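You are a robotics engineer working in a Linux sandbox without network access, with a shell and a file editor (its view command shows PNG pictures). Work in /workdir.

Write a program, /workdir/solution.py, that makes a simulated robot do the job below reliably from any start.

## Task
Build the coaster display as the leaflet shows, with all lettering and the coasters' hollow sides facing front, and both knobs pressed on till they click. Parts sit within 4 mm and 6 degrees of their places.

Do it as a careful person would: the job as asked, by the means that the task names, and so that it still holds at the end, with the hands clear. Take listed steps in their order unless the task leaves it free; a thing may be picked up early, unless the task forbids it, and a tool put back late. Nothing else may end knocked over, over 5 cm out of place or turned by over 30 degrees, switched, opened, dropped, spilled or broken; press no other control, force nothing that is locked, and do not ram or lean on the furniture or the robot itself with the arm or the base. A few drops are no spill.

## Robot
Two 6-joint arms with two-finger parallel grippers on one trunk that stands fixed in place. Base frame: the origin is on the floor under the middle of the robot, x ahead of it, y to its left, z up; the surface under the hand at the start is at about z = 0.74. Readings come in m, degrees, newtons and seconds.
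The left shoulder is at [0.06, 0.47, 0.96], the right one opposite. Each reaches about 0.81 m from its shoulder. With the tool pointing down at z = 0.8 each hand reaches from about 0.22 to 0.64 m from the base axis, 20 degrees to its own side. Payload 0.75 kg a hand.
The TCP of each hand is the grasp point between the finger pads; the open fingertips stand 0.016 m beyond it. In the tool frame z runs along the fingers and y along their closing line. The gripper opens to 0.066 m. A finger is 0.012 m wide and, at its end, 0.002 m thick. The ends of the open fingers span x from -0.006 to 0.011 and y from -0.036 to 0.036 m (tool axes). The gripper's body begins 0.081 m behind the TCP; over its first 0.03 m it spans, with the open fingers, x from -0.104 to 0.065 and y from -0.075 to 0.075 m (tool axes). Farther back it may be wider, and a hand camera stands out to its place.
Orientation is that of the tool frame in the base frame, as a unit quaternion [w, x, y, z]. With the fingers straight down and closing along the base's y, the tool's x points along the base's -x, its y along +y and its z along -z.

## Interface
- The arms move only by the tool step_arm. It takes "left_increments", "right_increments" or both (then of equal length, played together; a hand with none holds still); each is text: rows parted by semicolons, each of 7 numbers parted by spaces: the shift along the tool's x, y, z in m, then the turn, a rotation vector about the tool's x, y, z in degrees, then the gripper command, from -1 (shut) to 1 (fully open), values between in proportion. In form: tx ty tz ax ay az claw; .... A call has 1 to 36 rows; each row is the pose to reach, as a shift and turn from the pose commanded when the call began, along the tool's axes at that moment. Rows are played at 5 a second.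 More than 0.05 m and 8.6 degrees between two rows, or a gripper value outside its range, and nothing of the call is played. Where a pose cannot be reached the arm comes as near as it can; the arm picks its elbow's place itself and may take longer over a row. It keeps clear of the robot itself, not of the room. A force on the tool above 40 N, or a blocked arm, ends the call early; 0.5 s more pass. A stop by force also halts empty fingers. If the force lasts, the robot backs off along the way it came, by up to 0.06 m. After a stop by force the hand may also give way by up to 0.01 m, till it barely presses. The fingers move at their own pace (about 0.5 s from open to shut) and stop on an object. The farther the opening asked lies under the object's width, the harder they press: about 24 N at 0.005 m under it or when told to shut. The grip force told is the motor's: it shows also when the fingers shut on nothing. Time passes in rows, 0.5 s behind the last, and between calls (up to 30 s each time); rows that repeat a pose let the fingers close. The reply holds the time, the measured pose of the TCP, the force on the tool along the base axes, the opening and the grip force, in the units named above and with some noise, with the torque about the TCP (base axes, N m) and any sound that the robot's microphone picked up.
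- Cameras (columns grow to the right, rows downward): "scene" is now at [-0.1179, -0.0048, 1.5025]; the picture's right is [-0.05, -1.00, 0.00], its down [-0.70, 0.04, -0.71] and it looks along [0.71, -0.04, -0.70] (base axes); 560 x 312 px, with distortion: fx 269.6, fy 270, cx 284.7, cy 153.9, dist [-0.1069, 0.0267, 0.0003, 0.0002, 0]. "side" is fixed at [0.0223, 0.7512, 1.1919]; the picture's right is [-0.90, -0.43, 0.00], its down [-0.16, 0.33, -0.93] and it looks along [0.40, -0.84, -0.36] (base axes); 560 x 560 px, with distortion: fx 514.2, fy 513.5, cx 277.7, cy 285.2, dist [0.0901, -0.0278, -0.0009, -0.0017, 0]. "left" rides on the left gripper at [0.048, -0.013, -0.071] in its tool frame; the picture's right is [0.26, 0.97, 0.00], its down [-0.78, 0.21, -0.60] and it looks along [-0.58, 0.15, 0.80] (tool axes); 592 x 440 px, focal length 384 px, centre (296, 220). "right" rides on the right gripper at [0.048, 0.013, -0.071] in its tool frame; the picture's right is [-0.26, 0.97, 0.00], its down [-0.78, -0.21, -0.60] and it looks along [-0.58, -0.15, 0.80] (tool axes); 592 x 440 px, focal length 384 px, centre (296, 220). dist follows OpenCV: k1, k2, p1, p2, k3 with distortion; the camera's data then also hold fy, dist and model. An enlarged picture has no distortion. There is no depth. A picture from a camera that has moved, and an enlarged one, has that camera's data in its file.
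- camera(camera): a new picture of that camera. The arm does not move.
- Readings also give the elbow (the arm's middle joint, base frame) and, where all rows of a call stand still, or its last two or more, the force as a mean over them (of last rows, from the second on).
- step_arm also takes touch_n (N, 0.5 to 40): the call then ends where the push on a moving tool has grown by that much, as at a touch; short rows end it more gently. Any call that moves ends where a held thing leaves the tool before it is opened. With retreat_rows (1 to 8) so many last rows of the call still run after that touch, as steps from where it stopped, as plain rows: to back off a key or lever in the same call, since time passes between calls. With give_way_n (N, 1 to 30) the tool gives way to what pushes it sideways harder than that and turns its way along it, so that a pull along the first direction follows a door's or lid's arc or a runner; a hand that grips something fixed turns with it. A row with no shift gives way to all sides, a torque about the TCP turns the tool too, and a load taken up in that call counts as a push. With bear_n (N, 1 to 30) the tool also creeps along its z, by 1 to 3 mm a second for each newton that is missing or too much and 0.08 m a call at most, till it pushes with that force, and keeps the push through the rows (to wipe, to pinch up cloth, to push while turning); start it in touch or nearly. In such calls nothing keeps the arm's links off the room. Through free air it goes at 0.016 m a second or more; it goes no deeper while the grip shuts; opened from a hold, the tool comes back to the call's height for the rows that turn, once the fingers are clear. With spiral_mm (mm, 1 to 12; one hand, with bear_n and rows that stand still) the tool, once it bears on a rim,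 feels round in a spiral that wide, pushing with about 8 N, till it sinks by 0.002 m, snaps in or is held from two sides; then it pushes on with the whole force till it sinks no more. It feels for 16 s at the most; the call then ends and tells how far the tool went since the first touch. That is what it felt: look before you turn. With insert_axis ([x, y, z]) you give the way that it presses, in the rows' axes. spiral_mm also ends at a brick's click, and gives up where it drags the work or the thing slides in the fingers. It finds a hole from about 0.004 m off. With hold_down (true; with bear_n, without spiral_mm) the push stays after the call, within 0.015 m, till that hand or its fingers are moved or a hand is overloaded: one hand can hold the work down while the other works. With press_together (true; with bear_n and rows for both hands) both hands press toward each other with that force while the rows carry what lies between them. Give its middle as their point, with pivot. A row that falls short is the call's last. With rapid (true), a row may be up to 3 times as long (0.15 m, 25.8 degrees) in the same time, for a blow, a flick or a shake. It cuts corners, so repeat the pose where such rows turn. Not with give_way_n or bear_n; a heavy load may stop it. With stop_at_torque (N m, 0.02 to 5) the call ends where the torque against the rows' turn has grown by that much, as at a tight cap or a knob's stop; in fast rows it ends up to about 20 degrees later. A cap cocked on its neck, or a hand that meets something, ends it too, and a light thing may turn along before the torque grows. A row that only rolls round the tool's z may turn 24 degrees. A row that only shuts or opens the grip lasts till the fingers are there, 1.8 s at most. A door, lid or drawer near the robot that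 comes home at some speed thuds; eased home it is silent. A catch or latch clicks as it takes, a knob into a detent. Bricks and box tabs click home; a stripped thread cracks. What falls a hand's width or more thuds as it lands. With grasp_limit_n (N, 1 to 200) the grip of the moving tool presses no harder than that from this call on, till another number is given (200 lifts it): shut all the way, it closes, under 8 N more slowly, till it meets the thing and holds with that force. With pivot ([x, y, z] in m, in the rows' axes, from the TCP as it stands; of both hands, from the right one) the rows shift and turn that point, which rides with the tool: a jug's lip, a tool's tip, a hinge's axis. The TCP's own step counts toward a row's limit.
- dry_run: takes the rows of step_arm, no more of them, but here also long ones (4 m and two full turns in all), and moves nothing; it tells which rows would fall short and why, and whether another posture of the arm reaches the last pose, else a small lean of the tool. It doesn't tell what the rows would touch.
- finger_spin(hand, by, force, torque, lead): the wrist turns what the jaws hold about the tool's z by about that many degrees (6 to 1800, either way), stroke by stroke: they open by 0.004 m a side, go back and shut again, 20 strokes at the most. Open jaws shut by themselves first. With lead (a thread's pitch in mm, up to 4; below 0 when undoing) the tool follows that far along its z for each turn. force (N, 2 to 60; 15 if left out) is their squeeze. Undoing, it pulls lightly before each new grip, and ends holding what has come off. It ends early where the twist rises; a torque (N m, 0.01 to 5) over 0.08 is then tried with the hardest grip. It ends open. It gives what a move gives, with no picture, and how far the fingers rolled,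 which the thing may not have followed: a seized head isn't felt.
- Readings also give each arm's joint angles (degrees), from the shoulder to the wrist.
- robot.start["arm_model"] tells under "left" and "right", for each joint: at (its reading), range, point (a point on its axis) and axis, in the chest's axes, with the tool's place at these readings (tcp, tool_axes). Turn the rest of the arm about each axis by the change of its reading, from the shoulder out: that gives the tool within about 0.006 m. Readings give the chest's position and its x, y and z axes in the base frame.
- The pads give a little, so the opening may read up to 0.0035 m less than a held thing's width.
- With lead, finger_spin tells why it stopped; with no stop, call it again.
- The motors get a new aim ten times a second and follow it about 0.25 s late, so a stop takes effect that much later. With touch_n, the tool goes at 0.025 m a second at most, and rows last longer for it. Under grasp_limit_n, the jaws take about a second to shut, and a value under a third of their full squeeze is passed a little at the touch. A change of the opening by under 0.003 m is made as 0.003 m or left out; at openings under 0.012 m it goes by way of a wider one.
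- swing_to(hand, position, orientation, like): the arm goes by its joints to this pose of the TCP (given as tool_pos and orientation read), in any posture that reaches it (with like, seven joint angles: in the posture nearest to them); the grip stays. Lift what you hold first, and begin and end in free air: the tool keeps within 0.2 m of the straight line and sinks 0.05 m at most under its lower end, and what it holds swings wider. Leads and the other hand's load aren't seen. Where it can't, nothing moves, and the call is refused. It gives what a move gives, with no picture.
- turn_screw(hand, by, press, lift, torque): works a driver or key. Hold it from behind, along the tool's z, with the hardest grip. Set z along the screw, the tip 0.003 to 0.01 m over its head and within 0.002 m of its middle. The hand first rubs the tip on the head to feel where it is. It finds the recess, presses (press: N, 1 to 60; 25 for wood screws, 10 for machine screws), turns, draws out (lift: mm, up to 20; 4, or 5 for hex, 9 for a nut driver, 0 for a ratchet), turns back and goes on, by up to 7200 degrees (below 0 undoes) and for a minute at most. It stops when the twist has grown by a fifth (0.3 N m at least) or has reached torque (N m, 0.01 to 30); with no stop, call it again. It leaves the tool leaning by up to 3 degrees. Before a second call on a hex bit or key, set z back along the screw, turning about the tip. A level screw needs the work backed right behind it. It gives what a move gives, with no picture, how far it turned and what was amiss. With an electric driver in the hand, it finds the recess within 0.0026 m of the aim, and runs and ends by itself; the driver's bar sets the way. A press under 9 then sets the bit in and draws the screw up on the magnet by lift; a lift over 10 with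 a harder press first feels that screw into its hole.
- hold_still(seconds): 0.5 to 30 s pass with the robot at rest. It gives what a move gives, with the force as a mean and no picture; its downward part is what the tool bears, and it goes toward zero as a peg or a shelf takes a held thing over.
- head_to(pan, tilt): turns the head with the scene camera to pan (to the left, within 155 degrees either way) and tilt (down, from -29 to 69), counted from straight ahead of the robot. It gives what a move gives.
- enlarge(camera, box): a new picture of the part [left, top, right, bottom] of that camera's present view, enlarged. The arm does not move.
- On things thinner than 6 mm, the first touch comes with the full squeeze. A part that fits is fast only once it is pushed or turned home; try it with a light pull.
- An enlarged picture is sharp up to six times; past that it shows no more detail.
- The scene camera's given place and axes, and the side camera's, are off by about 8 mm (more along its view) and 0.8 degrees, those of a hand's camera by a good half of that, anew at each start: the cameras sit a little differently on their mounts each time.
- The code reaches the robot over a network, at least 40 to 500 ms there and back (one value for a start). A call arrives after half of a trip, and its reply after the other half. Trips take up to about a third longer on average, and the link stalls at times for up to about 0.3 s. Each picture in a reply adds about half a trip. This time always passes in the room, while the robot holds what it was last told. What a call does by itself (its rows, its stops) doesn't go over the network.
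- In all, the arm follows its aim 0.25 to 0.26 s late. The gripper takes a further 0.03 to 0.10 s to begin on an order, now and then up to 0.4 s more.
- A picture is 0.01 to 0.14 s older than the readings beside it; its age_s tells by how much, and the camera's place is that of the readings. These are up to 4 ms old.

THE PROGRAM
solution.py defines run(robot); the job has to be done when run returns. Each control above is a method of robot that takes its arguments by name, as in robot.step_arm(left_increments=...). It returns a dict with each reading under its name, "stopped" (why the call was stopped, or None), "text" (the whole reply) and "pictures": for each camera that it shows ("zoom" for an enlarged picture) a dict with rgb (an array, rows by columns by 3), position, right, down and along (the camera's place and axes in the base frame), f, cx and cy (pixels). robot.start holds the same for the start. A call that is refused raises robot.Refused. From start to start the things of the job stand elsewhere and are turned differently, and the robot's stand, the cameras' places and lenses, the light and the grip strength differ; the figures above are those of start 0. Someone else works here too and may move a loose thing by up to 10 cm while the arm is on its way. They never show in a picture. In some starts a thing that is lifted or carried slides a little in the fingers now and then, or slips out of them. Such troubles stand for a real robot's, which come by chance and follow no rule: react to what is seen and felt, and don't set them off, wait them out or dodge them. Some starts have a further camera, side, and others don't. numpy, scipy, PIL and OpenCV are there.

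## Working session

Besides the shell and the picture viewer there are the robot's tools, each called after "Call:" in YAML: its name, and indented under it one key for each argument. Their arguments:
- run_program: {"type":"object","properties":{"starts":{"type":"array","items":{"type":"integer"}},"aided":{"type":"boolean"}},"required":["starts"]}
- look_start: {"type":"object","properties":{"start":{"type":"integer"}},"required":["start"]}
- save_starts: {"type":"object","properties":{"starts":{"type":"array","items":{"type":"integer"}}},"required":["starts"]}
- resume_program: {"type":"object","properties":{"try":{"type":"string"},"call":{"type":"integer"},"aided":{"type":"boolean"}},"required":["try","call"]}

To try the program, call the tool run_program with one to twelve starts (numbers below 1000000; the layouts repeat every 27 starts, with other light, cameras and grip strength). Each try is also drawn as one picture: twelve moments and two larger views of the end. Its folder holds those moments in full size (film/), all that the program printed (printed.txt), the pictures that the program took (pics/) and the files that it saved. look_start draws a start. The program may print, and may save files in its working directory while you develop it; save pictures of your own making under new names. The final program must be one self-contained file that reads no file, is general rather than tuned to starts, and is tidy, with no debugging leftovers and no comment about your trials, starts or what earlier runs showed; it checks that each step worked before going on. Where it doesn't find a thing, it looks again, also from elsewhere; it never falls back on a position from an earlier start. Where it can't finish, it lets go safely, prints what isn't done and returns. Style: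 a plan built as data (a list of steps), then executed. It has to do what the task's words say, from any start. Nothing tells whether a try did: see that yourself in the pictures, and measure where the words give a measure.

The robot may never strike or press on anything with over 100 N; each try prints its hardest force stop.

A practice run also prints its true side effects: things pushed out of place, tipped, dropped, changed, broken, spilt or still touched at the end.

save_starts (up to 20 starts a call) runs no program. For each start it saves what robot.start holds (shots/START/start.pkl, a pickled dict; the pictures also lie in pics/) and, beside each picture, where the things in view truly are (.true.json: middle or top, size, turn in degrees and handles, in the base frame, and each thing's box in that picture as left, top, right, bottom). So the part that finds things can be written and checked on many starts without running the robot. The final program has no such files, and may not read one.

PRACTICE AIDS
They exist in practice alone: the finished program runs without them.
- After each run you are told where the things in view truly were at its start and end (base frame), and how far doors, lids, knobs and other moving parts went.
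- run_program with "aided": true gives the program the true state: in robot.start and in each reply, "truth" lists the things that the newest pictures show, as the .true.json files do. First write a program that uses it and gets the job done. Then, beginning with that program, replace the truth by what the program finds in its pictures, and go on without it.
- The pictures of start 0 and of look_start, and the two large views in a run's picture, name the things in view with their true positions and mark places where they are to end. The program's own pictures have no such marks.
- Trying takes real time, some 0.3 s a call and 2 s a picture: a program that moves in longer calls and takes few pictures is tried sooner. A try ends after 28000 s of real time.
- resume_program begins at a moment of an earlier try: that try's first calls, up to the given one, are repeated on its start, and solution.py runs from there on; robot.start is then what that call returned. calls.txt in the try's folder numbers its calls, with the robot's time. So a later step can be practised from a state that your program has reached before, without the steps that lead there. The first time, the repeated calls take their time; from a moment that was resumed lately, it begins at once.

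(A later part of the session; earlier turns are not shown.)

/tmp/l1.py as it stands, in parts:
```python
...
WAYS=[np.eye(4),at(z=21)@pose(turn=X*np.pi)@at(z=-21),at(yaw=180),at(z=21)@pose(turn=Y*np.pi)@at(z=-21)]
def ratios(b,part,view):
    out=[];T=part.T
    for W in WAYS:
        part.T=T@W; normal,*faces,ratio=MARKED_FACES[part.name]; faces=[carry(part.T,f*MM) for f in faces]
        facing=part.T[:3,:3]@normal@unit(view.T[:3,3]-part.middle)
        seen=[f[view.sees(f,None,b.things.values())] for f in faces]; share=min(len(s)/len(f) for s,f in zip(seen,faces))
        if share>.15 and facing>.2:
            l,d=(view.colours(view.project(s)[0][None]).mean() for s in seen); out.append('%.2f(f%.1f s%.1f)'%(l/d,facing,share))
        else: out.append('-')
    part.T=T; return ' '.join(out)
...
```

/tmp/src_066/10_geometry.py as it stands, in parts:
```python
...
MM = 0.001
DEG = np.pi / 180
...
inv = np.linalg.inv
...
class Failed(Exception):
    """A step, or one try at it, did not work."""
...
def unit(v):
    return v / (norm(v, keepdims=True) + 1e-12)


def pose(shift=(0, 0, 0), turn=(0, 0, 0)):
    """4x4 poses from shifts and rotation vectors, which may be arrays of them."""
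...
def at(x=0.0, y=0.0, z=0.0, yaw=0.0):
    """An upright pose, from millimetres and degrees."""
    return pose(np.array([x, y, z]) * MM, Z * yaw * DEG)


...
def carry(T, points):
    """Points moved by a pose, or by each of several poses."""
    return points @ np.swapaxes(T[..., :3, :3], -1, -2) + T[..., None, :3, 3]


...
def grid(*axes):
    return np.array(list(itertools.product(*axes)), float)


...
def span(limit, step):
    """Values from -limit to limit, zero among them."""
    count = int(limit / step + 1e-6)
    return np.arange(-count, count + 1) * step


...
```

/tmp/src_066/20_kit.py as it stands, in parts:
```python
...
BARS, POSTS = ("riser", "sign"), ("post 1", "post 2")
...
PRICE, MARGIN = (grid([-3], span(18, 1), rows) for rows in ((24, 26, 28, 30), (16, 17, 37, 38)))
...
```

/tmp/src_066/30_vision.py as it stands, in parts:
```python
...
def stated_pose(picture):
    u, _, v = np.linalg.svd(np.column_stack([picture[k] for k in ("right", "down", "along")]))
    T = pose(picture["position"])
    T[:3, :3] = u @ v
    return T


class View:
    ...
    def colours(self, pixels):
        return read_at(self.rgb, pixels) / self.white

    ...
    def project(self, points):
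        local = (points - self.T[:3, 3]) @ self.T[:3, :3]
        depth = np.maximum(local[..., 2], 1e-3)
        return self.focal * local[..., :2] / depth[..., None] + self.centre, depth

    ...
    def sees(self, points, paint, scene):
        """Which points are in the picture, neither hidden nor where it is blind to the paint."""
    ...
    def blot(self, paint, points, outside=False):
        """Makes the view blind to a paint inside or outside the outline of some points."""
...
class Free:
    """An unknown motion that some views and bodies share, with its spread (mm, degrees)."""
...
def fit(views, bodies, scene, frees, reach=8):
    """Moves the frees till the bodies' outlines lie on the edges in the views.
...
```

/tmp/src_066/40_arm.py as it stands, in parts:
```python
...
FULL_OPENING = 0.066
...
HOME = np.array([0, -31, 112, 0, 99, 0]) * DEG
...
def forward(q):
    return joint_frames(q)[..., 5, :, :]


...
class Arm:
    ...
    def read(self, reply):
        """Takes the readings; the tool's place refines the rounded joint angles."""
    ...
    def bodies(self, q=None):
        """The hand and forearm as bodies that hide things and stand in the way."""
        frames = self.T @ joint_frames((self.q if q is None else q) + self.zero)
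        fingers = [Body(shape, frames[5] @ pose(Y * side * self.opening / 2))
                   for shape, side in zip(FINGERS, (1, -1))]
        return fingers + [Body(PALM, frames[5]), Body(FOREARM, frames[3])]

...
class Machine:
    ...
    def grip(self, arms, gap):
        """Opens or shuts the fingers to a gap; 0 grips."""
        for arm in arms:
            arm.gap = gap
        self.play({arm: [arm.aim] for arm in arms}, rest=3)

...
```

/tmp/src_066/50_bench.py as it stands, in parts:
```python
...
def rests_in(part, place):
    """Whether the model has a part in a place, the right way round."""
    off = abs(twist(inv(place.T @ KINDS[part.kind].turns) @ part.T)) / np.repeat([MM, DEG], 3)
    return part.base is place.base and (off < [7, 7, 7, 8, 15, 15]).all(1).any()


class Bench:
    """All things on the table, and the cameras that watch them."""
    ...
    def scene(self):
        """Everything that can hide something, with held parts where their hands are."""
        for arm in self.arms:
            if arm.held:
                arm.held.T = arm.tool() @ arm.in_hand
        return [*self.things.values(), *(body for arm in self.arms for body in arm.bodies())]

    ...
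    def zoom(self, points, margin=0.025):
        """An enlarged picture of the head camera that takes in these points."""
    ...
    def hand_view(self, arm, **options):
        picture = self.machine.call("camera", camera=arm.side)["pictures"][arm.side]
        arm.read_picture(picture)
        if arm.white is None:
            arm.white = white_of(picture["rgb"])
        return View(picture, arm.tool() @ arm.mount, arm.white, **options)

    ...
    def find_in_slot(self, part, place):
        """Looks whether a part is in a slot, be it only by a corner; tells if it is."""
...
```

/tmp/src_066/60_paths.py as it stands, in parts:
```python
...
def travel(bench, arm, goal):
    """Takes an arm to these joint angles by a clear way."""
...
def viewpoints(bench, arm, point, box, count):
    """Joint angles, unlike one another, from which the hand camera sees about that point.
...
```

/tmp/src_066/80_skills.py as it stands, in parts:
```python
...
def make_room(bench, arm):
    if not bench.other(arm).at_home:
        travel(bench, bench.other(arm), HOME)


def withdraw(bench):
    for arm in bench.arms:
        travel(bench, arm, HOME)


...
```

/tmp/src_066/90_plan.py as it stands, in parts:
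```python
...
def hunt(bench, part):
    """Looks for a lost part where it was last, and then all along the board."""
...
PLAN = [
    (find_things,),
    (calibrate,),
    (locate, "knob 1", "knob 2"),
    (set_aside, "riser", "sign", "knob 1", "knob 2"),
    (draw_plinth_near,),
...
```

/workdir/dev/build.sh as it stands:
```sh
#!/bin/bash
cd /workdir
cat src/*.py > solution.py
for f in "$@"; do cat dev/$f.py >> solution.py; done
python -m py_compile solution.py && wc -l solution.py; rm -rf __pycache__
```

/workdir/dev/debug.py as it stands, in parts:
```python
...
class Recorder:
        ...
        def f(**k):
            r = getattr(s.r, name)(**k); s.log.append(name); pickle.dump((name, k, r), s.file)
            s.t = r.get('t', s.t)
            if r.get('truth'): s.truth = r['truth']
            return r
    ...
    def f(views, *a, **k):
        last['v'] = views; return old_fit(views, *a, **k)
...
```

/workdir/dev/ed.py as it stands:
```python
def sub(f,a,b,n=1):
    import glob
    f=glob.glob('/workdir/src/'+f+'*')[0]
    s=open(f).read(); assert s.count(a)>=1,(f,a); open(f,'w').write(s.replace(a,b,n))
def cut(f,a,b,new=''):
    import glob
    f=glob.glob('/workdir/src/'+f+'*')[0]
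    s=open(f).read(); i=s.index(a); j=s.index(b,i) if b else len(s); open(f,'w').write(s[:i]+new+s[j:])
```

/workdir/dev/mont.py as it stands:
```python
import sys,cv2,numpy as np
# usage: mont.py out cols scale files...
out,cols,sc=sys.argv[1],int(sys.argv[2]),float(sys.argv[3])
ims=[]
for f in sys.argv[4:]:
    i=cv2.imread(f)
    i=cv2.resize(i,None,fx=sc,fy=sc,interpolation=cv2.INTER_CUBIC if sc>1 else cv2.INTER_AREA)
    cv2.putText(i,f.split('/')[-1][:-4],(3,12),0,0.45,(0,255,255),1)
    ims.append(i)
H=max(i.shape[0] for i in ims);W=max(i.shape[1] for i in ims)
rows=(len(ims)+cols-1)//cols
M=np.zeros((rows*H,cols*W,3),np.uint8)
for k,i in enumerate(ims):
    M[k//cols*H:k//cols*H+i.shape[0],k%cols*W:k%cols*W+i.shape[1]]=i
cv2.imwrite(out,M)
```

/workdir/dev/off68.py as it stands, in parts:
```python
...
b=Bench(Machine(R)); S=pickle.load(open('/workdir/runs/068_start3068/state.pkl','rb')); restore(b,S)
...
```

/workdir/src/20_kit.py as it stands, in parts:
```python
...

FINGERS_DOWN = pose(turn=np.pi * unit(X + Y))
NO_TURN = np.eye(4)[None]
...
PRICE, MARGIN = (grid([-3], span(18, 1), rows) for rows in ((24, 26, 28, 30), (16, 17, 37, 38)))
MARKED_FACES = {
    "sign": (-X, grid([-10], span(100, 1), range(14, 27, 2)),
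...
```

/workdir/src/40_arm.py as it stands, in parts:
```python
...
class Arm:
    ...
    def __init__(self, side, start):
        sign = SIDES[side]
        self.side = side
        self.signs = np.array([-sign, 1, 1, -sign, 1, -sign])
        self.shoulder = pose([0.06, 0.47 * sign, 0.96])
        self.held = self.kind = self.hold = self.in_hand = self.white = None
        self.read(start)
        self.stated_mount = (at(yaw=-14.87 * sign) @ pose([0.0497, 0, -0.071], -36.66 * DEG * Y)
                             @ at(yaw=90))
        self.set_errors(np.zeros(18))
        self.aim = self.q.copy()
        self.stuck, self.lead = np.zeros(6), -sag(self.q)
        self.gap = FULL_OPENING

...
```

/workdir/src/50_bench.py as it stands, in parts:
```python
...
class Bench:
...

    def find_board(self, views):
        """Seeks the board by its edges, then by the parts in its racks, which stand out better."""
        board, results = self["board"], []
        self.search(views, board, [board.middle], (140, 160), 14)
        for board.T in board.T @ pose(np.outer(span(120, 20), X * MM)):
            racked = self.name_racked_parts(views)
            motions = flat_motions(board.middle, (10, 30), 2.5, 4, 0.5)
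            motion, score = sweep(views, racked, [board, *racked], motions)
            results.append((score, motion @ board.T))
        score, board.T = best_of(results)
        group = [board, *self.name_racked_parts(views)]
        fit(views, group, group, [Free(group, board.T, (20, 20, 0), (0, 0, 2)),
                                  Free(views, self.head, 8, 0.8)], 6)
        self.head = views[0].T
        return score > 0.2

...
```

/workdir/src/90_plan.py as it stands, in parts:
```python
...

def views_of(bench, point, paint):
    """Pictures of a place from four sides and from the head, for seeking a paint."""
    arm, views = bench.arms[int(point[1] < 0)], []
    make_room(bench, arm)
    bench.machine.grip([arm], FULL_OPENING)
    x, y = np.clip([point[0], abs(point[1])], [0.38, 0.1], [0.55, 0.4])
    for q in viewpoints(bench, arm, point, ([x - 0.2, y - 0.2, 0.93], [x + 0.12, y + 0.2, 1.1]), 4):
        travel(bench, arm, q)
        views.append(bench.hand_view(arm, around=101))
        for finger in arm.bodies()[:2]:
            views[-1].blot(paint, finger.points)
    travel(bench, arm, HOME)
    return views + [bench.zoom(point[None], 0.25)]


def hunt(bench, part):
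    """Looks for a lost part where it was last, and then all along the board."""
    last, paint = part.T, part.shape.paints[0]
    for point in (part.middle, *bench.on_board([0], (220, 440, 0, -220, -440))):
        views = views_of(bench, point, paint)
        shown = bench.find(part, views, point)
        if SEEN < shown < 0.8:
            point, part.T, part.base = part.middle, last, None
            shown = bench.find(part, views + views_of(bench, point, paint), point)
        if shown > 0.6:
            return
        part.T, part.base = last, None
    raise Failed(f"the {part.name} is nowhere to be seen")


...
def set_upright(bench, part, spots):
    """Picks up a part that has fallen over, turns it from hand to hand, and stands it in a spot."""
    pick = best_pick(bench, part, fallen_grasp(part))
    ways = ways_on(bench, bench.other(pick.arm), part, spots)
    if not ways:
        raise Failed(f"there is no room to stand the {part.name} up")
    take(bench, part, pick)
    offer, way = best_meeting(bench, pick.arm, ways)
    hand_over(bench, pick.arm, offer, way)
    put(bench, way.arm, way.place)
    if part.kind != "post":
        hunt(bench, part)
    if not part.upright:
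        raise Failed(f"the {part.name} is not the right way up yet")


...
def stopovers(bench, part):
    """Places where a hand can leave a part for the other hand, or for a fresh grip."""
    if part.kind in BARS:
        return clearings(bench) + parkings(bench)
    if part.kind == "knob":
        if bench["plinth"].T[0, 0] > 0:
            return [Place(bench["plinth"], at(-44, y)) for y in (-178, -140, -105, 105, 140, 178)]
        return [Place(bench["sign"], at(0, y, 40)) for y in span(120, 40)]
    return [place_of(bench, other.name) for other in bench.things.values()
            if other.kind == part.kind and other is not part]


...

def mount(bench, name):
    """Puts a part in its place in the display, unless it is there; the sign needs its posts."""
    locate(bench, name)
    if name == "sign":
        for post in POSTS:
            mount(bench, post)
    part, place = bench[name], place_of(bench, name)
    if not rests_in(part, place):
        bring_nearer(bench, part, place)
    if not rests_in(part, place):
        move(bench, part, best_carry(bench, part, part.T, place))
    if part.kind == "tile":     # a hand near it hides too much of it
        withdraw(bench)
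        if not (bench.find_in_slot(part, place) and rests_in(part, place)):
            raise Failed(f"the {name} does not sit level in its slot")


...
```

```bash
cd /workdir; python - <<'EOF'
s=open('/tmp/l1.py').read()
s=s.replace("""l,d=(view.colours(view.project(s)[0][None]).mean() for s in seen); out.append('%.2f(f%.1f s%.1f)'%(l/d,facing,share))""",
"""out.append('%.0f/%.0f'%tuple(100*ink(b,part,view,rows) for rows in((24,26,28,30),(16,17,37,38))))""")
s=s.replace("def ratios","""def ink(b,part,view,rows):
    pts=carry(part.T,grid([-3],span(18,.5),rows)*MM).reshape(-1,len(rows),3)
    seen=view.sees(pts.reshape(-1,3),None,b.things.values()).reshape(-1,len(rows))
    v=view.colours(view.project(pts)[0]).mean(-1)
    d=abs(v[4:]-v[:-4]); ok=seen[4:]&seen[:-4]
    return d[ok].mean() if ok.any() else 0
def ratios""")
open('/tmp/l2.py','w').write(s)
EOF
python /tmp/l2.py; python dev/mont.py dev/a.png 3 1 runs/067_start3068/pics/{607_zoom,601_left,594_left}.png
```

```text
0.723461321253252 0.87063557
black - - - - | white - - - -
black 2/7 12/2 - - | white 18/1 1/20 - -
black 2/8 14/2 - - | white 7/1 1/8 - -
black 2/11 19/2 - - | white 21/1 1/26 - -
black 3/10 18/3 - - | white 14/1 2/17 - -
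black 3/23 37/3 - - | white 38/1 1/46 - -
048_start44    3 b 33/3 2/36 - - w 23/1 1/26 - -
048_start49    1 b 34/3 2/40 - - w 29/1 1/32 - -
048_start53 -177 b - - 5/5 - w - - 2/4 3/2
048_start95  179 b - - 5/7 7/6 w - - - 3/3
049_start37    2 b 27/3 2/30 - - w 18/1 1/21 - -
049_start58    1 b 34/3 2/40 - - w 29/1 1/33 - -
050_start339    5 b 35/3 3/40 - - w 29/1 1/32 - -
050_start37    2 b 26/3 2/29 - - w 18/1 1/21 - -
050_start68  179 b - - - 5/5 w - - 3/3 4/3
051_start37    2 b 26/3 2/29 - - w 18/1 1/22 - -
051_start57   -2 b 44/4 3/51 - - w 40/1 2/48 - -
051_start87   -2 b 29/2 2/32 - - w 21/1 1/25 - -
052_start106    3 b 38/3 3/44 - - w 28/1 2/34 - -
052_start98    2 b 27/2 2/32 - - w 26/1 1/30 - -
068_start3062    9 b 38/3 3/44 - - w 30/2 3/36 - -
068_start3066    8 b 36/3 3/41 - - w 29/1 2/33 - -
068_start3068    3 b 35/3 3/41 - - w 31/1 1/37 - -
```

View /workdir/dev/a.png

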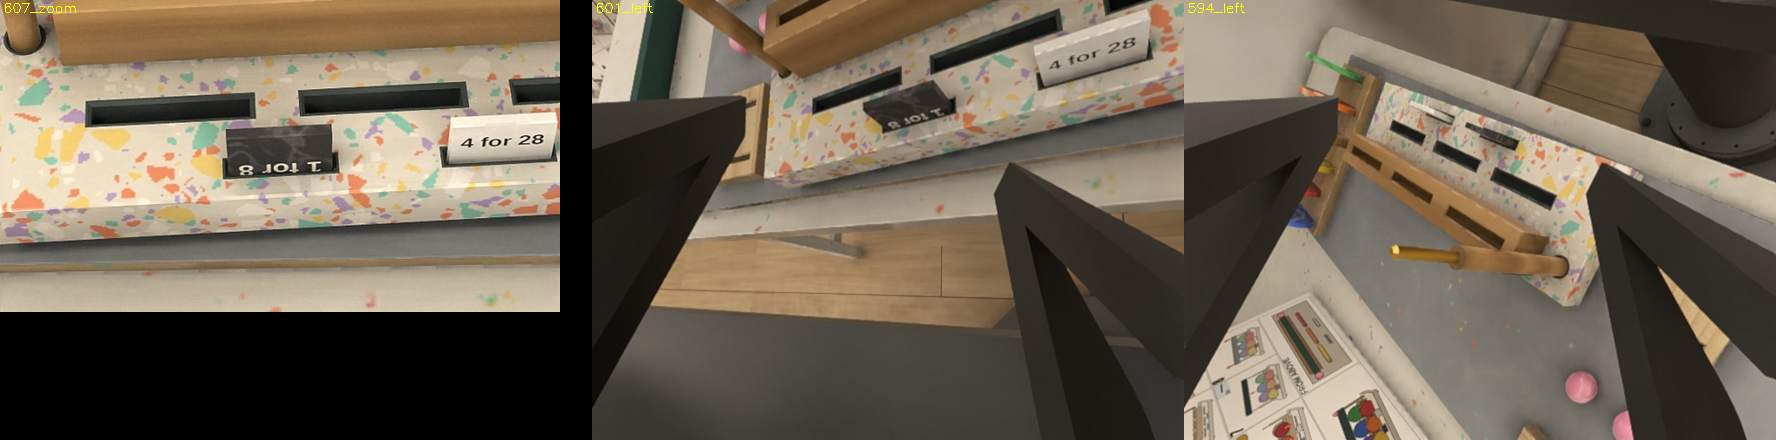

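```bash
cd /workdir; cat dev/ed.py; cat > dev/x.py <<'EOF'
exec(open('/workdir/dev/ed.py').read())
sub('40','''        self.stated_mount = (at(yaw=-14.87 * sign) @ pose([0.0497, 0, -0.071], -36.66 * DEG * Y)
                             @ at(yaw=90))
''','''        # The camera is stated to sit as drawn, or some way farther along its view.
        drawn = at(yaw=-14.87 * sign) @ pose([0.0497, 0, -0.071], -36.66 * DEG * Y) @ at(yaw=90)
        off = inv(self.shoulder @ forward(self.q) @ drawn) @ stated_pose(start["pictures"][side])
        self.stated_mount = drawn @ pose(Z * off[2, 3])
''')
sub('20','''FINGERS_DOWN = pose''','''# The four ways in which a tile fits its slot; the first is the right one.
TILE_FLIPS = at(z=21) @ pose(turn=np.pi * np.array([0 * X, X, Y, Z])) @ at(z=-21)

FINGERS_DOWN = pose''')
sub('50','''    def find_board(self, views):''','''    def ink_seen(self, tile, view):
        """For each way in which a tile may stand, how boldly a view shows a price there."""
        inks = np.zeros(len(TILE_FLIPS))
        for way, T in enumerate(tile.T @ TILE_FLIPS):
            band = carry(T, PRICE * MM)
            rows = view.sees(band, None, self.scene()).reshape(-1, 4).all(0)
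            if rows.sum() > 1 and T[:3, 0] @ unit(tile.middle - view.T[:3, 3]) > 0.2:
                tones = view.colours(view.project(band.reshape(-1, 4, 3))[0]).mean(-1)[:, rows]
                inks[way] = np.median(abs(tones[2:] - tones[:-2]).mean(0))
        return inks

    def find_board(self, views):''')
cut('90','def views_of(','def hunt(','''def look_around(bench, point, beyond, count):
    """Yields an arm and its camera's picture from several sides of a place.

    The camera is farther from the robot than the place by a length within the range beyond.
    """
    arm = bench.arms[int(point[1] < 0)]
    make_room(bench, arm)
    bench.machine.grip([arm], FULL_OPENING)
    x, y = np.clip([point[0], abs(point[1])], [0.38, 0.1], [0.55, 0.4])
    box = [x + beyond[0], y - 0.2, 0.93], [x + beyond[1], y + 0.2, 1.1]
    for q in viewpoints(bench, arm, point, box, count):
        travel(bench, arm, q)
        yield arm, bench.hand_view(arm, around=101)
    travel(bench, arm, HOME)


def views_of(bench, point, paint):
    """Pictures of a place from four sides and from the head, for seeking a paint."""
    views = []
    for arm, view in look_around(bench, point, (-0.2, 0.12), 4):
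        views.append(view)
        for finger in arm.bodies()[:2]:
            view.blot(paint, finger.points)
    return views + [bench.zoom(point[None], 0.25)]


''')
sub('90','''    if part.kind != "post":
        hunt(bench, part)
''','''    if part.kind in BARS:
        hunt(bench, part)
''')
sub('90','''def mount(bench, name):''','''def check_tile(bench, tile, place):
    """Makes sure that a tile sits level in its slot, with its price upright and to the front."""
    withdraw(bench)
    if not (bench.find_in_slot(tile, place) and rests_in(tile, place)):
        raise Failed(f"the {tile.name} does not sit level in its slot")
    inks = bench.ink_seen(tile, bench.zoom(tile.points))
    if inks.max() < 2 * FAINTEST_INK:
        for _, view in look_around(bench, tile.middle, (0.1, 0.18), 3):
            fit([view], bench.things.values(), bench.scene(), [Free([view], view.T, 2, 0.3)])
            inks = np.maximum(inks, bench.ink_seen(tile, view))
    if inks.max() > max(FAINTEST_INK, 1.5 * inks[0]):
        tile.T = tile.T @ TILE_FLIPS[inks.argmax()]
        raise Failed(f"the {tile.name} is the wrong way round")


def mount(bench, name):''')
sub('90','''    if part.kind == "tile":     # a hand near it hides too much of it
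        withdraw(bench)
        if not (bench.find_in_slot(part, place) and rests_in(part, place)):
            raise Failed(f"the {name} does not sit level in its slot")
''','''    if part.kind == "tile":
        check_tile(bench, part, place)
''')
sub('20','''MARKED_FACES = {''','''FAINTEST_INK = 0.07     # how far a price's brightness varies within 2 mm, against white
MARKED_FACES = {''')
EOF
python dev/x.py; grep -n "def grid" -A4 src/10_geometry.py; cat dev/t11.py; sed -n 1,30p dev/mk10.py
```

```text
def sub(f,a,b,n=1):
    import glob
    f=glob.glob('/workdir/src/'+f+'*')[0]
    s=open(f).read(); assert s.count(a)>=1,(f,a); open(f,'w').write(s.replace(a,b,n))
def cut(f,a,b,new=''):
    import glob
    f=glob.glob('/workdir/src/'+f+'*')[0]
    s=open(f).read(); i=s.index(a); j=s.index(b,i) if b else len(s); open(f,'w').write(s[:i]+new+s[j:])
93:def grid(*axes):
94-    return np.array(list(itertools.product(*axes)), float)
95-
96-
97-def random_turns(count):


# tiles are first let down beside their slots; short plan
def inject11(robot):
    rng = np.random.default_rng(int(abs(robot.start['left_tool_pos'][1]) * 1e4 + robot.start['pictures']['scene']['f'] * 100)); old_put = put
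    todo = {'black tile', 'white tile'}
    def my_put(bench, arm, place):
        part = arm.held
        if part.name not in todo or place.base.kind != 'plinth': return old_put(bench, arm, place)
        todo.remove(part.name); part.target = place
        aside = place.T[:3, 1] * rng.choice([-1, 1]) * rng.uniform(4.5, 6.5) * MM
        low = Lowering(bench, arm, place, aside); level = low.approach()
        while low.offset()[2] > 5.5 * MM and level > 3 * MM:
            level -= 3 * MM; bench.machine.creep(arm, low.above(level), 0)
        print('back TEST', part.name, np.round(aside / MM), np.round(low.offset() / MM))
        try: let_go(bench, arm, low.place)
        finally:
            print('back z', [round(t['centre'][2], 3) for t in bench.machine.robot.truth if part.name.split()[0] + ' price' in t['name']])
    globals()['put'] = my_put
del PLAN[8:]; del PLAN[6]
_run = run
def run(robot):
    inject11(robot); _run(robot)
_fis = Bench.find_in_slot
def fis(self, part, place):
    old = best_of; got = []
    def spy(o): o = list(o); got.append([x[0] for x in o]); return old(o)
    globals()['best_of'] = spy
    try: r = _fis(self, part, place)
    finally: globals()['best_of'] = old
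    print('back slot', part.name[:1], '%.2f %.2f' % (got[-1][0], max(got[-1][1:] or [0])), [round(t['centre'][2], 3) for t in self.machine.robot.truth if part.name.split()[0] + ' price' in t['name']])
    return r
Bench.find_in_slot = fis
_mount = mount
def mount2(bench, name):
    part = bench[name]
    if part.base is bench['board'] and not part.target:
        T = part.T; withdraw(bench); bench.find_in_slot(part, place_of(bench, name)); part.T, part.base = T, bench['board']
    _mount(bench, name)
PLAN[-1] = (mount2, *PLAN[-1][1:])
import pickle,base64,sys,zlib
S={}
for spec in sys.argv[1:]:
    run,action,name=spec.split(':')
    st=pickle.load(open(f'/workdir/runs/{run}/state.pkl','rb'))
    last=open(f'/workdir/runs/{run}/calls.txt').read().strip().split('\n')[-1].split()
    S[float(last[1])]=(st,action,name); print(run,last)
blob=base64.b85encode(zlib.compress(pickle.dumps(S))).decode()
open('/workdir/dev/t10.py','w').write('''
import base64, zlib
SAVED = pickle.loads(zlib.decompress(base64.b85decode(%r)))
def execute(b):
    st, action, name = SAVED[min(SAVED, key=lambda t: abs(t - b.machine.robot.start['t']))]
    restore(b, st); b.table.name = ''
    b.lens = b.machine.call('camera', camera='scene')['pictures']['scene']
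    for arm in b.arms: b.machine.swing(arm, HOME)
    b[name].base = None
    return [] if attempt(b, globals()[action], name) else [(globals()[action], name)]
''' % blob)
```

```bash
cd /workdir; cat > dev/t13.py <<'EOF'


# the model has the racked tiles the wrong way round, so that they are really put in wrong; short plan
def spoil(bench):
    rng = np.random.default_rng(int(abs(bench.machine.robot.start['left_tool_pos'][1]) * 1e4 + bench.lens['f'] * 100))
    for name, way in zip(('black tile', 'white tile'), rng.permutation(4)):
        bench[name].T = bench[name].T @ TILE_FLIPS[way]; print('back FLIP', name[0], way)
del PLAN[8:]; PLAN.insert(7, (spoil,))
_ink = Bench.ink_seen
def ink_seen(self, tile, view):
    r = _ink(self, tile, view); print('back', tile.name[0], *np.round(100 * r).astype(int)); return r
Bench.ink_seen = ink_seen
EOF
dev/build.sh debug t3 t13
```

```text
2644 solution.py
```

Call:
run_program:
  starts: [53,68,95,122,3062,3070,44,49]
  aided: true

```text
start 53: the program ran to its end; ended at 1010 s after 654 calls; force stops 0; side effects: none; picture: runs/069_start53/film.png
truly, at the start (base frame, m): terrazzo display plinth middle [0.574, -0.045, 0.777], turned 88.0 degrees; slotted oak riser middle [0.462, -0.131, 0.771], turned 93.0 degrees; purple display coaster middle [0.488, -0.376, 0.8], turned -89.0 degrees; blue display coaster middle [0.65, -0.356, 0.8], turned -89.0 degrees; green display coaster middle [0.38, -0.378, 0.8], turned -89.0 degrees; yellow display coaster middle [0.542, -0.358, 0.8], turned -89.0 degrees; orange display coaster middle [0.434, -0.361, 0.8], turned -89.0 degrees; red display coaster middle [0.596, -0.373, 0.8], turned -89.0 degrees; sign post middle [0.613, 0.288, 0.852], turned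 -89.0 degrees; sign post middle [0.615, 0.218, 0.852], turned -89.0 degrees; header sign middle [0.387, -0.058, 0.769], turned -89.0 degrees; black price tile middle [0.434, 0.248, 0.774], turned -89.0 degrees; white price tile middle [0.374, 0.247, 0.774], turned -89.0 degrees; post knob middle [0.531, 0.333, 0.762], turned 139.0 degrees; post knob middle [0.533, 0.226, 0.762], turned -35.0 degrees; coaster display work board middle [0.507, -0.055, 0.753], turned -89.0 degrees
truly, at the end (base frame, m): terrazzo display plinth middle [0.414, -0.025, 0.777], turned 95.0 degrees; slotted oak riser middle [0.377, -0.028, 0.813], turned 95.0 degrees; purple display coaster middle [0.488, -0.375, 0.8], turned -89.0 degrees; blue display coaster middle [0.649, -0.355, 0.8], turned -89.0 degrees; green display coaster middle [0.38, -0.378, 0.8], turned -89.0 degrees; yellow display coaster middle [0.541, -0.358, 0.8], turned -89.0 degrees; orange display coaster middle [0.433, -0.361, 0.8], turned -89.0 degrees; red display coaster middle [0.596, -0.373, 0.8], turned -89.0 degrees; sign post middle [0.362, 0.152, 0.871], turned -120.0 degrees; sign post middle [0.392, -0.207, 0.871], turned -165.0 degrees; header sign middle [0.504, 0.391, 0.76], turned 1.0 degrees; black price tile middle [0.466, -0.073, 0.8], turned 95.0 degrees; white price tile middle [0.457, 0.032, 0.8], turned 95.0 degrees; post knob middle [0.531, 0.333, 0.762], turned 139.0 degrees; post knob middle [0.532, 0.226, 0.762], turned -35.0 degrees
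back FLIP b 0 | back FLIP w 1 | back b 0 0 1 2 | back b 9 1 0 0 | back b 28 1 0 0 | back b 23 1 0 0 | back w 0 0 1 1 | back w 1 7 0 0 | back w 1 12 0 0 | back w 0 0 0 0 | Trouble: the white tile is the wrong way round. 563 | back w 0 0 1 1 | back w 9 1 0 0 | back w 9 2 0 0 | back w 18 1 0 0 | BUILT

start 68: the program ran to its end; ended at 1581 s after 880 calls; force stops 0; side effects: none; picture: runs/069_start68/film.png
truly, at the start (base frame, m): terrazzo display plinth middle [0.541, -0.011, 0.777], turned 83.0 degrees; slotted oak riser middle [0.421, -0.04, 0.771], turned -91.0 degrees; purple display coaster middle [0.43, -0.361, 0.8], turned -91.0 degrees; blue display coaster middle [0.592, -0.347, 0.8], turned -91.0 degrees; green display coaster middle [0.322, -0.359, 0.8], turned -91.0 degrees; yellow display coaster middle [0.484, -0.345, 0.8], turned -91.0 degrees; orange display coaster middle [0.376, -0.344, 0.8], turned -91.0 degrees; red display coaster middle [0.538, -0.362, 0.8], turned -91.0 degrees; sign post middle [0.58, 0.298, 0.852], turned -91.0 degrees; sign post middle [0.579, 0.228, 0.852], turned -91.0 degrees; header sign middle [0.365, -0.04, 0.769], turned -95.0 degrees; black price tile middle [0.4, 0.265, 0.774], turned -91.0 degrees; white price tile middle [0.34, 0.266, 0.774], turned -91.0 degrees; post knob middle [0.475, 0.313, 0.762], turned 6.0 degrees; post knob middle [0.489, 0.229, 0.762], turned -91.0 degrees; coaster display work board middle [0.461, -0.041, 0.753], turned -91.0 degrees
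truly, at the end (base frame, m): terrazzo display plinth middle [0.367, -0.002, 0.777], turned 92.0 degrees; slotted oak riser middle [0.33, -0.004, 0.813], turned -88.0 degrees; purple display coaster middle [0.429, -0.361, 0.8], turned -91.0 degrees; blue display coaster middle [0.591, -0.347, 0.8], turned -91.0 degrees; green display coaster middle [0.321, -0.359, 0.8], turned -91.0 degrees; yellow display coaster middle [0.483, -0.345, 0.8], turned -91.0 degrees; orange display coaster middle [0.375, -0.344, 0.8], turned -91.0 degrees; red display coaster middle [0.537, -0.362, 0.8], turned -91.0 degrees; sign post middle [0.322, 0.176, 0.871], turned -86.0 degrees; sign post middle [0.338, -0.184, 0.871], turned 177.0 degrees; header sign middle [0.464, -0.545, 0.76], turned 179.0 degrees; black price tile middle [0.417, -0.053, 0.8], turned 92.0 degrees; white price tile middle [0.413, 0.052, 0.8], turned 92.0 degrees; post knob middle [0.474, 0.313, 0.762], turned 6.0 degrees; post knob middle [0.488, 0.229, 0.762], turned -91.0 degrees
Trouble: a move ended early: stopped in row 14 (right hand): the held thing left the tool; | Trouble: the plinth is not where it was. 205 | back FLIP b 0 | back FLIP w 2 | back b 0 0 1 2 | back b 11 1 0 0 | back b 14 1 0 0 | back b 28 1 0 0 | back w 0 0 19 1 | Trouble: the white tile is the wrong way round. 581 | Trouble: the hands cannot pass the white tile between them. 610 | Trouble: the hands cannot pass the white tile between them. 667 | Trouble: the hands cannot pass the white tile between them. 725 | Trouble: the hands cannot pass the white tile between them. 782 | Trouble: the hands cannot pass the white tile between them. 839 | UNDONE mount ('white tile',)

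start 95: the program ran to its end; ended at 1320 s after 798 calls; force stops 0; side effects: none; picture: runs/069_start95/film.png
truly, at the start (base frame, m): terrazzo display plinth middle [0.541, -0.011, 0.777], turned 83.0 degrees; slotted oak riser middle [0.421, -0.041, 0.771], turned -91.0 degrees; purple display coaster middle [0.43, -0.361, 0.8], turned -91.0 degrees; blue display coaster middle [0.592, -0.347, 0.8], turned -91.0 degrees; green display coaster middle [0.322, -0.359, 0.8], turned -91.0 degrees; yellow display coaster middle [0.484, -0.345, 0.8], turned -91.0 degrees; orange display coaster middle [0.376, -0.344, 0.8], turned -91.0 degrees; red display coaster middle [0.538, -0.362, 0.8], turned -91.0 degrees; sign post middle [0.58, 0.297, 0.852], turned -91.0 degrees; sign post middle [0.579, 0.227, 0.852], turned -91.0 degrees; header sign middle [0.365, -0.04, 0.769], turned -95.0 degrees; black price tile middle [0.4, 0.265, 0.774], turned -91.0 degrees; white price tile middle [0.34, 0.265, 0.774], turned -91.0 degrees; post knob middle [0.475, 0.313, 0.762], turned 6.0 degrees; post knob middle [0.489, 0.229, 0.762], turned -91.0 degrees; coaster display work board middle [0.461, -0.041, 0.753], turned -91.0 degrees
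truly, at the end (base frame, m): terrazzo display plinth middle [0.367, -0.009, 0.777], turned 89.0 degrees; slotted oak riser middle [0.33, -0.009, 0.813], turned -91.0 degrees; purple display coaster middle [0.429, -0.361, 0.8], turned -91.0 degrees; blue display coaster middle [0.591, -0.347, 0.8], turned -91.0 degrees; green display coaster middle [0.321, -0.359, 0.8], turned -91.0 degrees; yellow display coaster middle [0.483, -0.345, 0.8], turned -91.0 degrees; orange display coaster middle [0.375, -0.344, 0.8], turned -91.0 degrees; red display coaster middle [0.537, -0.362, 0.8], turned -91.0 degrees; sign post middle [0.332, 0.171, 0.871], turned -101.0 degrees; sign post middle [0.328, -0.189, 0.871], turned 156.0 degrees; header sign middle [0.465, -0.545, 0.76], turned 179.0 degrees; black price tile middle [0.415, -0.063, 0.8], turned 90.0 degrees; white price tile middle [0.416, 0.043, 0.8], turned 90.0 degrees; post knob middle [0.474, 0.313, 0.762], turned 6.0 degrees; post knob middle [0.488, 0.229, 0.762], turned -91.0 degrees
Trouble: the riser is not where it was. 232 | back FLIP b 1 | back FLIP w 2 | Trouble: the black tile is not where it was. 395 | back b 0 0 2 2 | back b 1 7 0 0 | back b 1 6 0 0 | back b 0 17 0 0 | Trouble: the black tile is the wrong way round. 492 | back b 0 0 1 3 | back b 12 1 0 0 | back b 27 1 0 0 | back b 26 1 0 0 | back w 0 0 19 1 | Trouble: the white tile is the wrong way round. 652 | Trouble: the hands cannot pass the white tile between them. 681 | back w 0 0 1 1 | back w 7 1 0 0 | back w 19 2 0 0 | back w 25 2 0 0 | BUILT

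start 122: the program ran to its end; ended at 1300 s after 777 calls; force stops 0; side effects: none; picture: runs/069_start122/film.png
truly, at the start (base frame, m): terrazzo display plinth middle [0.541, -0.011, 0.777], turned 83.0 degrees; slotted oak riser middle [0.421, -0.041, 0.771], turned -91.0 degrees; purple display coaster middle [0.43, -0.361, 0.8], turned -91.0 degrees; blue display coaster middle [0.592, -0.347, 0.8], turned -91.0 degrees; green display coaster middle [0.322, -0.359, 0.8], turned -91.0 degrees; yellow display coaster middle [0.484, -0.345, 0.8], turned -91.0 degrees; orange display coaster middle [0.376, -0.344, 0.8], turned -91.0 degrees; red display coaster middle [0.538, -0.362, 0.8], turned -91.0 degrees; sign post middle [0.58, 0.297, 0.852], turned -91.0 degrees; sign post middle [0.579, 0.227, 0.852], turned -91.0 degrees; header sign middle [0.365, -0.04, 0.769], turned -95.0 degrees; black price tile middle [0.4, 0.265, 0.774], turned -91.0 degrees; white price tile middle [0.34, 0.265, 0.774], turned -91.0 degrees; post knob middle [0.475, 0.313, 0.762], turned 6.0 degrees; post knob middle [0.489, 0.229, 0.762], turned -91.0 degrees; coaster display work board middle [0.461, -0.041, 0.753], turned -91.0 degrees
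truly, at the end (base frame, m): terrazzo display plinth middle [0.364, -0.003, 0.777], turned 89.0 degrees; slotted oak riser middle [0.328, -0.003, 0.813], turned -91.0 degrees; purple display coaster middle [0.429, -0.361, 0.8], turned -91.0 degrees; blue display coaster middle [0.591, -0.347, 0.8], turned -91.0 degrees; green display coaster middle [0.321, -0.359, 0.8], turned -91.0 degrees; yellow display coaster middle [0.483, -0.345, 0.8], turned -91.0 degrees; orange display coaster middle [0.375, -0.344, 0.8], turned -91.0 degrees; red display coaster middle [0.537, -0.362, 0.8], turned -91.0 degrees; sign post middle [0.33, 0.177, 0.871], turned -112.0 degrees; sign post middle [0.325, -0.183, 0.871], turned 156.0 degrees; header sign middle [0.475, 0.403, 0.76], turned 179.0 degrees; black price tile middle [0.412, -0.057, 0.8], turned 90.0 degrees; white price tile middle [0.413, 0.05, 0.8], turned 89.0 degrees; post knob middle [0.474, 0.313, 0.762], turned 6.0 degrees; post knob middle [0.488, 0.229, 0.762], turned -91.0 degrees
back FLIP b 1 | back FLIP w 2 | back b 0 0 2 2 | back b 1 8 0 0 | back b 1 7 0 0 | back b 2 20 0 0 | Trouble: the black tile is the wrong way round. 471 | back b 0 0 1 3 | back b 12 1 0 0 | back b 12 1 0 0 | back b 31 1 0 0 | back w 0 0 18 1 | Trouble: the white tile is the wrong way round. 631 | Trouble: the hands cannot pass the white tile between them. 660 | back w 0 0 1 1 | back w 16 2 0 0 | back w 29 2 0 0 | back w 29 3 0 0 | BUILT

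start 3062: the program ran to its end; ended at 1310 s after 675 calls; force stops 0; side effects: none; picture: runs/069_start3062/film.png
truly, at the start (base frame, m): terrazzo display plinth middle [0.497, -0.045, 0.777], turned -90.0 degrees; slotted oak riser middle [0.335, -0.007, 0.771], turned -90.0 degrees; purple display coaster middle [0.388, -0.365, 0.8], turned -90.0 degrees; blue display coaster middle [0.549, -0.348, 0.8], turned -90.0 degrees; green display coaster middle [0.28, -0.366, 0.8], turned -90.0 degrees; yellow display coaster middle [0.441, -0.349, 0.8], turned -90.0 degrees; orange display coaster middle [0.333, -0.35, 0.8], turned -90.0 degrees; red display coaster middle [0.496, -0.365, 0.8], turned -90.0 degrees; sign post middle [0.525, 0.296, 0.852], turned -90.0 degrees; sign post middle [0.525, 0.226, 0.852], turned -90.0 degrees; header sign middle [0.292, -0.046, 0.769], turned -90.0 degrees; black price tile middle [0.345, 0.259, 0.774], turned -90.0 degrees; white price tile middle [0.285, 0.259, 0.774], turned -90.0 degrees; post knob middle [0.459, 0.337, 0.762], turned 126.0 degrees; post knob middle [0.449, 0.223, 0.762], turned -90.0 degrees; coaster display work board middle [0.412, -0.045, 0.753], turned -90.0 degrees
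truly, at the end (base frame, m): terrazzo display plinth middle [0.364, -0.022, 0.777], turned -80.0 degrees; slotted oak riser middle [0.401, -0.016, 0.813], turned -80.0 degrees; purple display coaster middle [0.386, -0.365, 0.8], turned -90.0 degrees; blue display coaster middle [0.548, -0.348, 0.8], turned -90.0 degrees; green display coaster middle [0.278, -0.366, 0.8], turned -90.0 degrees; yellow display coaster middle [0.44, -0.348, 0.8], turned -90.0 degrees; orange display coaster middle [0.332, -0.349, 0.8], turned -90.0 degrees; red display coaster middle [0.494, -0.364, 0.8], turned -90.0 degrees; sign post middle [0.371, 0.161, 0.871], turned 148.0 degrees; sign post middle [0.431, -0.194, 0.871], turned -3.0 degrees; header sign middle [0.419, 0.399, 0.76], turned -180.0 degrees; black price tile middle [0.308, 0.022, 0.8], turned -81.0 degrees; white price tile middle [0.326, -0.083, 0.8], turned -81.0 degrees; post knob middle [0.458, 0.338, 0.762], turned 126.0 degrees; post knob middle [0.448, 0.224, 0.762], turned -90.0 degrees
back FLIP b 2 | back FLIP w 0 | back w 41 1 0 0 | back b 2 2 0 0 | back b 0 0 7 1 | back b 0 0 13 1 | back b 0 0 14 0 | Trouble: the black tile is the wrong way round. 569 | back b 44 2 0 0 | BUILT

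start 3070: the program ran to its end; ended at 1197 s after 659 calls; force stops 0; side effects: none; picture: runs/069_start3070/film.png
truly, at the start (base frame, m): terrazzo display plinth middle [0.533, -0.039, 0.777], turned -91.0 degrees; slotted oak riser middle [0.41, -0.106, 0.771], turned -88.0 degrees; purple display coaster middle [0.416, -0.357, 0.8], turned -91.0 degrees; blue display coaster middle [0.578, -0.344, 0.8], turned -91.0 degrees; green display coaster middle [0.308, -0.355, 0.8], turned -91.0 degrees; yellow display coaster middle [0.47, -0.342, 0.8], turned -91.0 degrees; orange display coaster middle [0.362, -0.34, 0.8], turned -91.0 degrees; red display coaster middle [0.524, -0.359, 0.8], turned -91.0 degrees; sign post middle [0.569, 0.3, 0.852], turned -91.0 degrees; sign post middle [0.567, 0.23, 0.852], turned -91.0 degrees; header sign middle [0.324, 0.002, 0.769], turned 100.0 degrees; black price tile middle [0.388, 0.268, 0.774], turned -91.0 degrees; white price tile middle [0.328, 0.269, 0.774], turned -91.0 degrees; post knob middle [0.465, 0.358, 0.762], turned -174.0 degrees; post knob middle [0.479, 0.206, 0.762], turned -60.0 degrees; coaster display work board middle [0.448, -0.038, 0.753], turned -91.0 degrees
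truly, at the end (base frame, m): terrazzo display plinth middle [0.377, -0.006, 0.777], turned -89.0 degrees; slotted oak riser middle [0.415, -0.005, 0.813], turned -89.0 degrees; purple display coaster middle [0.415, -0.357, 0.8], turned -91.0 degrees; blue display coaster middle [0.577, -0.343, 0.8], turned -91.0 degrees; green display coaster middle [0.307, -0.355, 0.8], turned -91.0 degrees; yellow display coaster middle [0.469, -0.341, 0.8], turned -91.0 degrees; orange display coaster middle [0.361, -0.34, 0.8], turned -91.0 degrees; red display coaster middle [0.523, -0.358, 0.8], turned -91.0 degrees; sign post middle [0.411, 0.175, 0.871], turned 168.0 degrees; sign post middle [0.418, -0.185, 0.871], turned -146.0 degrees; header sign middle [0.463, 0.407, 0.76], turned 179.0 degrees; black price tile middle [0.329, 0.047, 0.8], turned -89.0 degrees; white price tile middle [0.331, -0.06, 0.8], turned -89.0 degrees; post knob middle [0.465, 0.359, 0.762], turned -174.0 degrees; post knob middle [0.45, 0.254, 0.762], turned -75.0 degrees
Trouble: the riser is not where it was. 76 | back FLIP b 1 | back FLIP w 0 | back w 28 1 0 0 | Trouble: the black tile has been moved. 489 | back b 3 31 0 0 | Trouble: the black tile is the wrong way round. 576 | back b 34 2 0 0 | BUILT

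start 44: the program ran to its end; ended at 823 s after 562 calls; force stops 0; side effects: none; picture: runs/069_start44/film.png
truly, at the start (base frame, m): terrazzo display plinth middle [0.544, -0.055, 0.777], turned -89.0 degrees; slotted oak riser middle [0.419, -0.057, 0.771], turned -89.0 degrees; purple display coaster middle [0.437, -0.377, 0.8], turned -89.0 degrees; blue display coaster middle [0.598, -0.358, 0.8], turned -89.0 degrees; green display coaster middle [0.329, -0.378, 0.8], turned -89.0 degrees; yellow display coaster middle [0.49, -0.36, 0.8], turned -89.0 degrees; orange display coaster middle [0.382, -0.362, 0.8], turned -89.0 degrees; red display coaster middle [0.545, -0.375, 0.8], turned -89.0 degrees; sign post middle [0.569, 0.285, 0.852], turned -89.0 degrees; sign post middle [0.57, 0.215, 0.852], turned -89.0 degrees; header sign middle [0.339, -0.058, 0.769], turned -89.0 degrees; black price tile middle [0.389, 0.248, 0.774], turned -89.0 degrees; white price tile middle [0.329, 0.247, 0.774], turned -89.0 degrees; post knob middle [0.478, 0.263, 0.762], turned -138.0 degrees; post knob middle [0.48, 0.214, 0.762], turned -89.0 degrees; coaster display work board middle [0.459, -0.056, 0.753], turned -89.0 degrees
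truly, at the end (base frame, m): terrazzo display plinth middle [0.369, -0.025, 0.777], turned -88.0 degrees; slotted oak riser middle [0.406, -0.024, 0.813], turned -88.0 degrees; purple display coaster middle [0.436, -0.376, 0.8], turned -89.0 degrees; blue display coaster middle [0.598, -0.358, 0.8], turned -89.0 degrees; green display coaster middle [0.328, -0.378, 0.8], turned -89.0 degrees; yellow display coaster middle [0.49, -0.36, 0.8], turned -89.0 degrees; orange display coaster middle [0.382, -0.361, 0.8], turned -89.0 degrees; red display coaster middle [0.544, -0.375, 0.8], turned -89.0 degrees; sign post middle [0.399, 0.156, 0.871], turned -170.0 degrees; sign post middle [0.412, -0.204, 0.871], turned -147.0 degrees; header sign middle [0.461, 0.448, 0.76], turned -179.0 degrees; black price tile middle [0.319, 0.026, 0.8], turned -88.0 degrees; white price tile middle [0.323, -0.081, 0.8], turned -88.0 degrees; post knob middle [0.477, 0.263, 0.762], turned -138.0 degrees; post knob middle [0.479, 0.214, 0.762], turned -89.0 degrees
back FLIP b 1 | back FLIP w 0 | back w 31 1 0 0 | back b 3 32 0 0 | Trouble: the black tile is the wrong way round. 483 | back b 38 2 0 0 | BUILT

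start 49: the program ran to its end; ended at 1326 s after 658 calls; force stops 0; side effects: none; picture: runs/069_start49/film.png
truly, at the start (base frame, m): terrazzo display plinth middle [0.555, -0.078, 0.777], turned -92.0 degrees; slotted oak riser middle [0.43, -0.073, 0.771], turned -92.0 degrees; purple display coaster middle [0.43, -0.393, 0.8], turned -92.0 degrees; blue display coaster middle [0.593, -0.383, 0.8], turned -92.0 degrees; green display coaster middle [0.322, -0.389, 0.8], turned -92.0 degrees; yellow display coaster middle [0.485, -0.379, 0.8], turned -92.0 degrees; orange display coaster middle [0.377, -0.375, 0.8], turned -92.0 degrees; red display coaster middle [0.538, -0.397, 0.8], turned -92.0 degrees; sign post middle [0.598, 0.261, 0.852], turned -92.0 degrees; sign post middle [0.595, 0.191, 0.852], turned -92.0 degrees; header sign middle [0.343, 0.004, 0.769], turned -105.0 degrees; black price tile middle [0.417, 0.233, 0.774], turned -92.0 degrees; white price tile middle [0.357, 0.235, 0.774], turned -92.0 degrees; post knob middle [0.482, 0.37, 0.753], turned -60.0 degrees; post knob middle [0.489, 0.168, 0.762], turned 67.0 degrees; coaster display work board middle [0.47, -0.074, 0.753], turned -92.0 degrees
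truly, at the end (base frame, m): terrazzo display plinth middle [0.379, -0.045, 0.777], turned -89.0 degrees; slotted oak riser middle [0.416, -0.044, 0.813], turned -89.0 degrees; purple display coaster middle [0.429, -0.393, 0.8], turned -92.0 degrees; blue display coaster middle [0.591, -0.383, 0.8], turned -92.0 degrees; green display coaster middle [0.321, -0.388, 0.8], turned -92.0 degrees; yellow display coaster middle [0.483, -0.379, 0.8], turned -92.0 degrees; orange display coaster middle [0.375, -0.374, 0.8], turned -92.0 degrees; red display coaster middle [0.537, -0.397, 0.8], turned -92.0 degrees; sign post middle [0.413, 0.136, 0.871], turned -180.0 degrees; sign post middle [0.42, -0.224, 0.871], turned 63.0 degrees; header sign middle [0.51, 0.427, 0.76], turned 175.0 degrees; black price tile middle [0.331, 0.007, 0.8], turned -89.0 degrees; white price tile middle [0.333, -0.099, 0.8], turned -89.0 degrees; post knob middle [0.482, 0.37, 0.753], turned -60.0 degrees; post knob middle [0.478, 0.216, 0.762], turned 67.0 degrees
Trouble: a move ended early: stopped in row 30 (left hand): the held thing left the tool;  | back FLIP b 0 | back FLIP w 1 | back w 1 23 0 0 | Trouble: the white tile is the wrong way round. 531 | back w 33 1 0 0 | back b 36 2 0 0 | BUILT
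```

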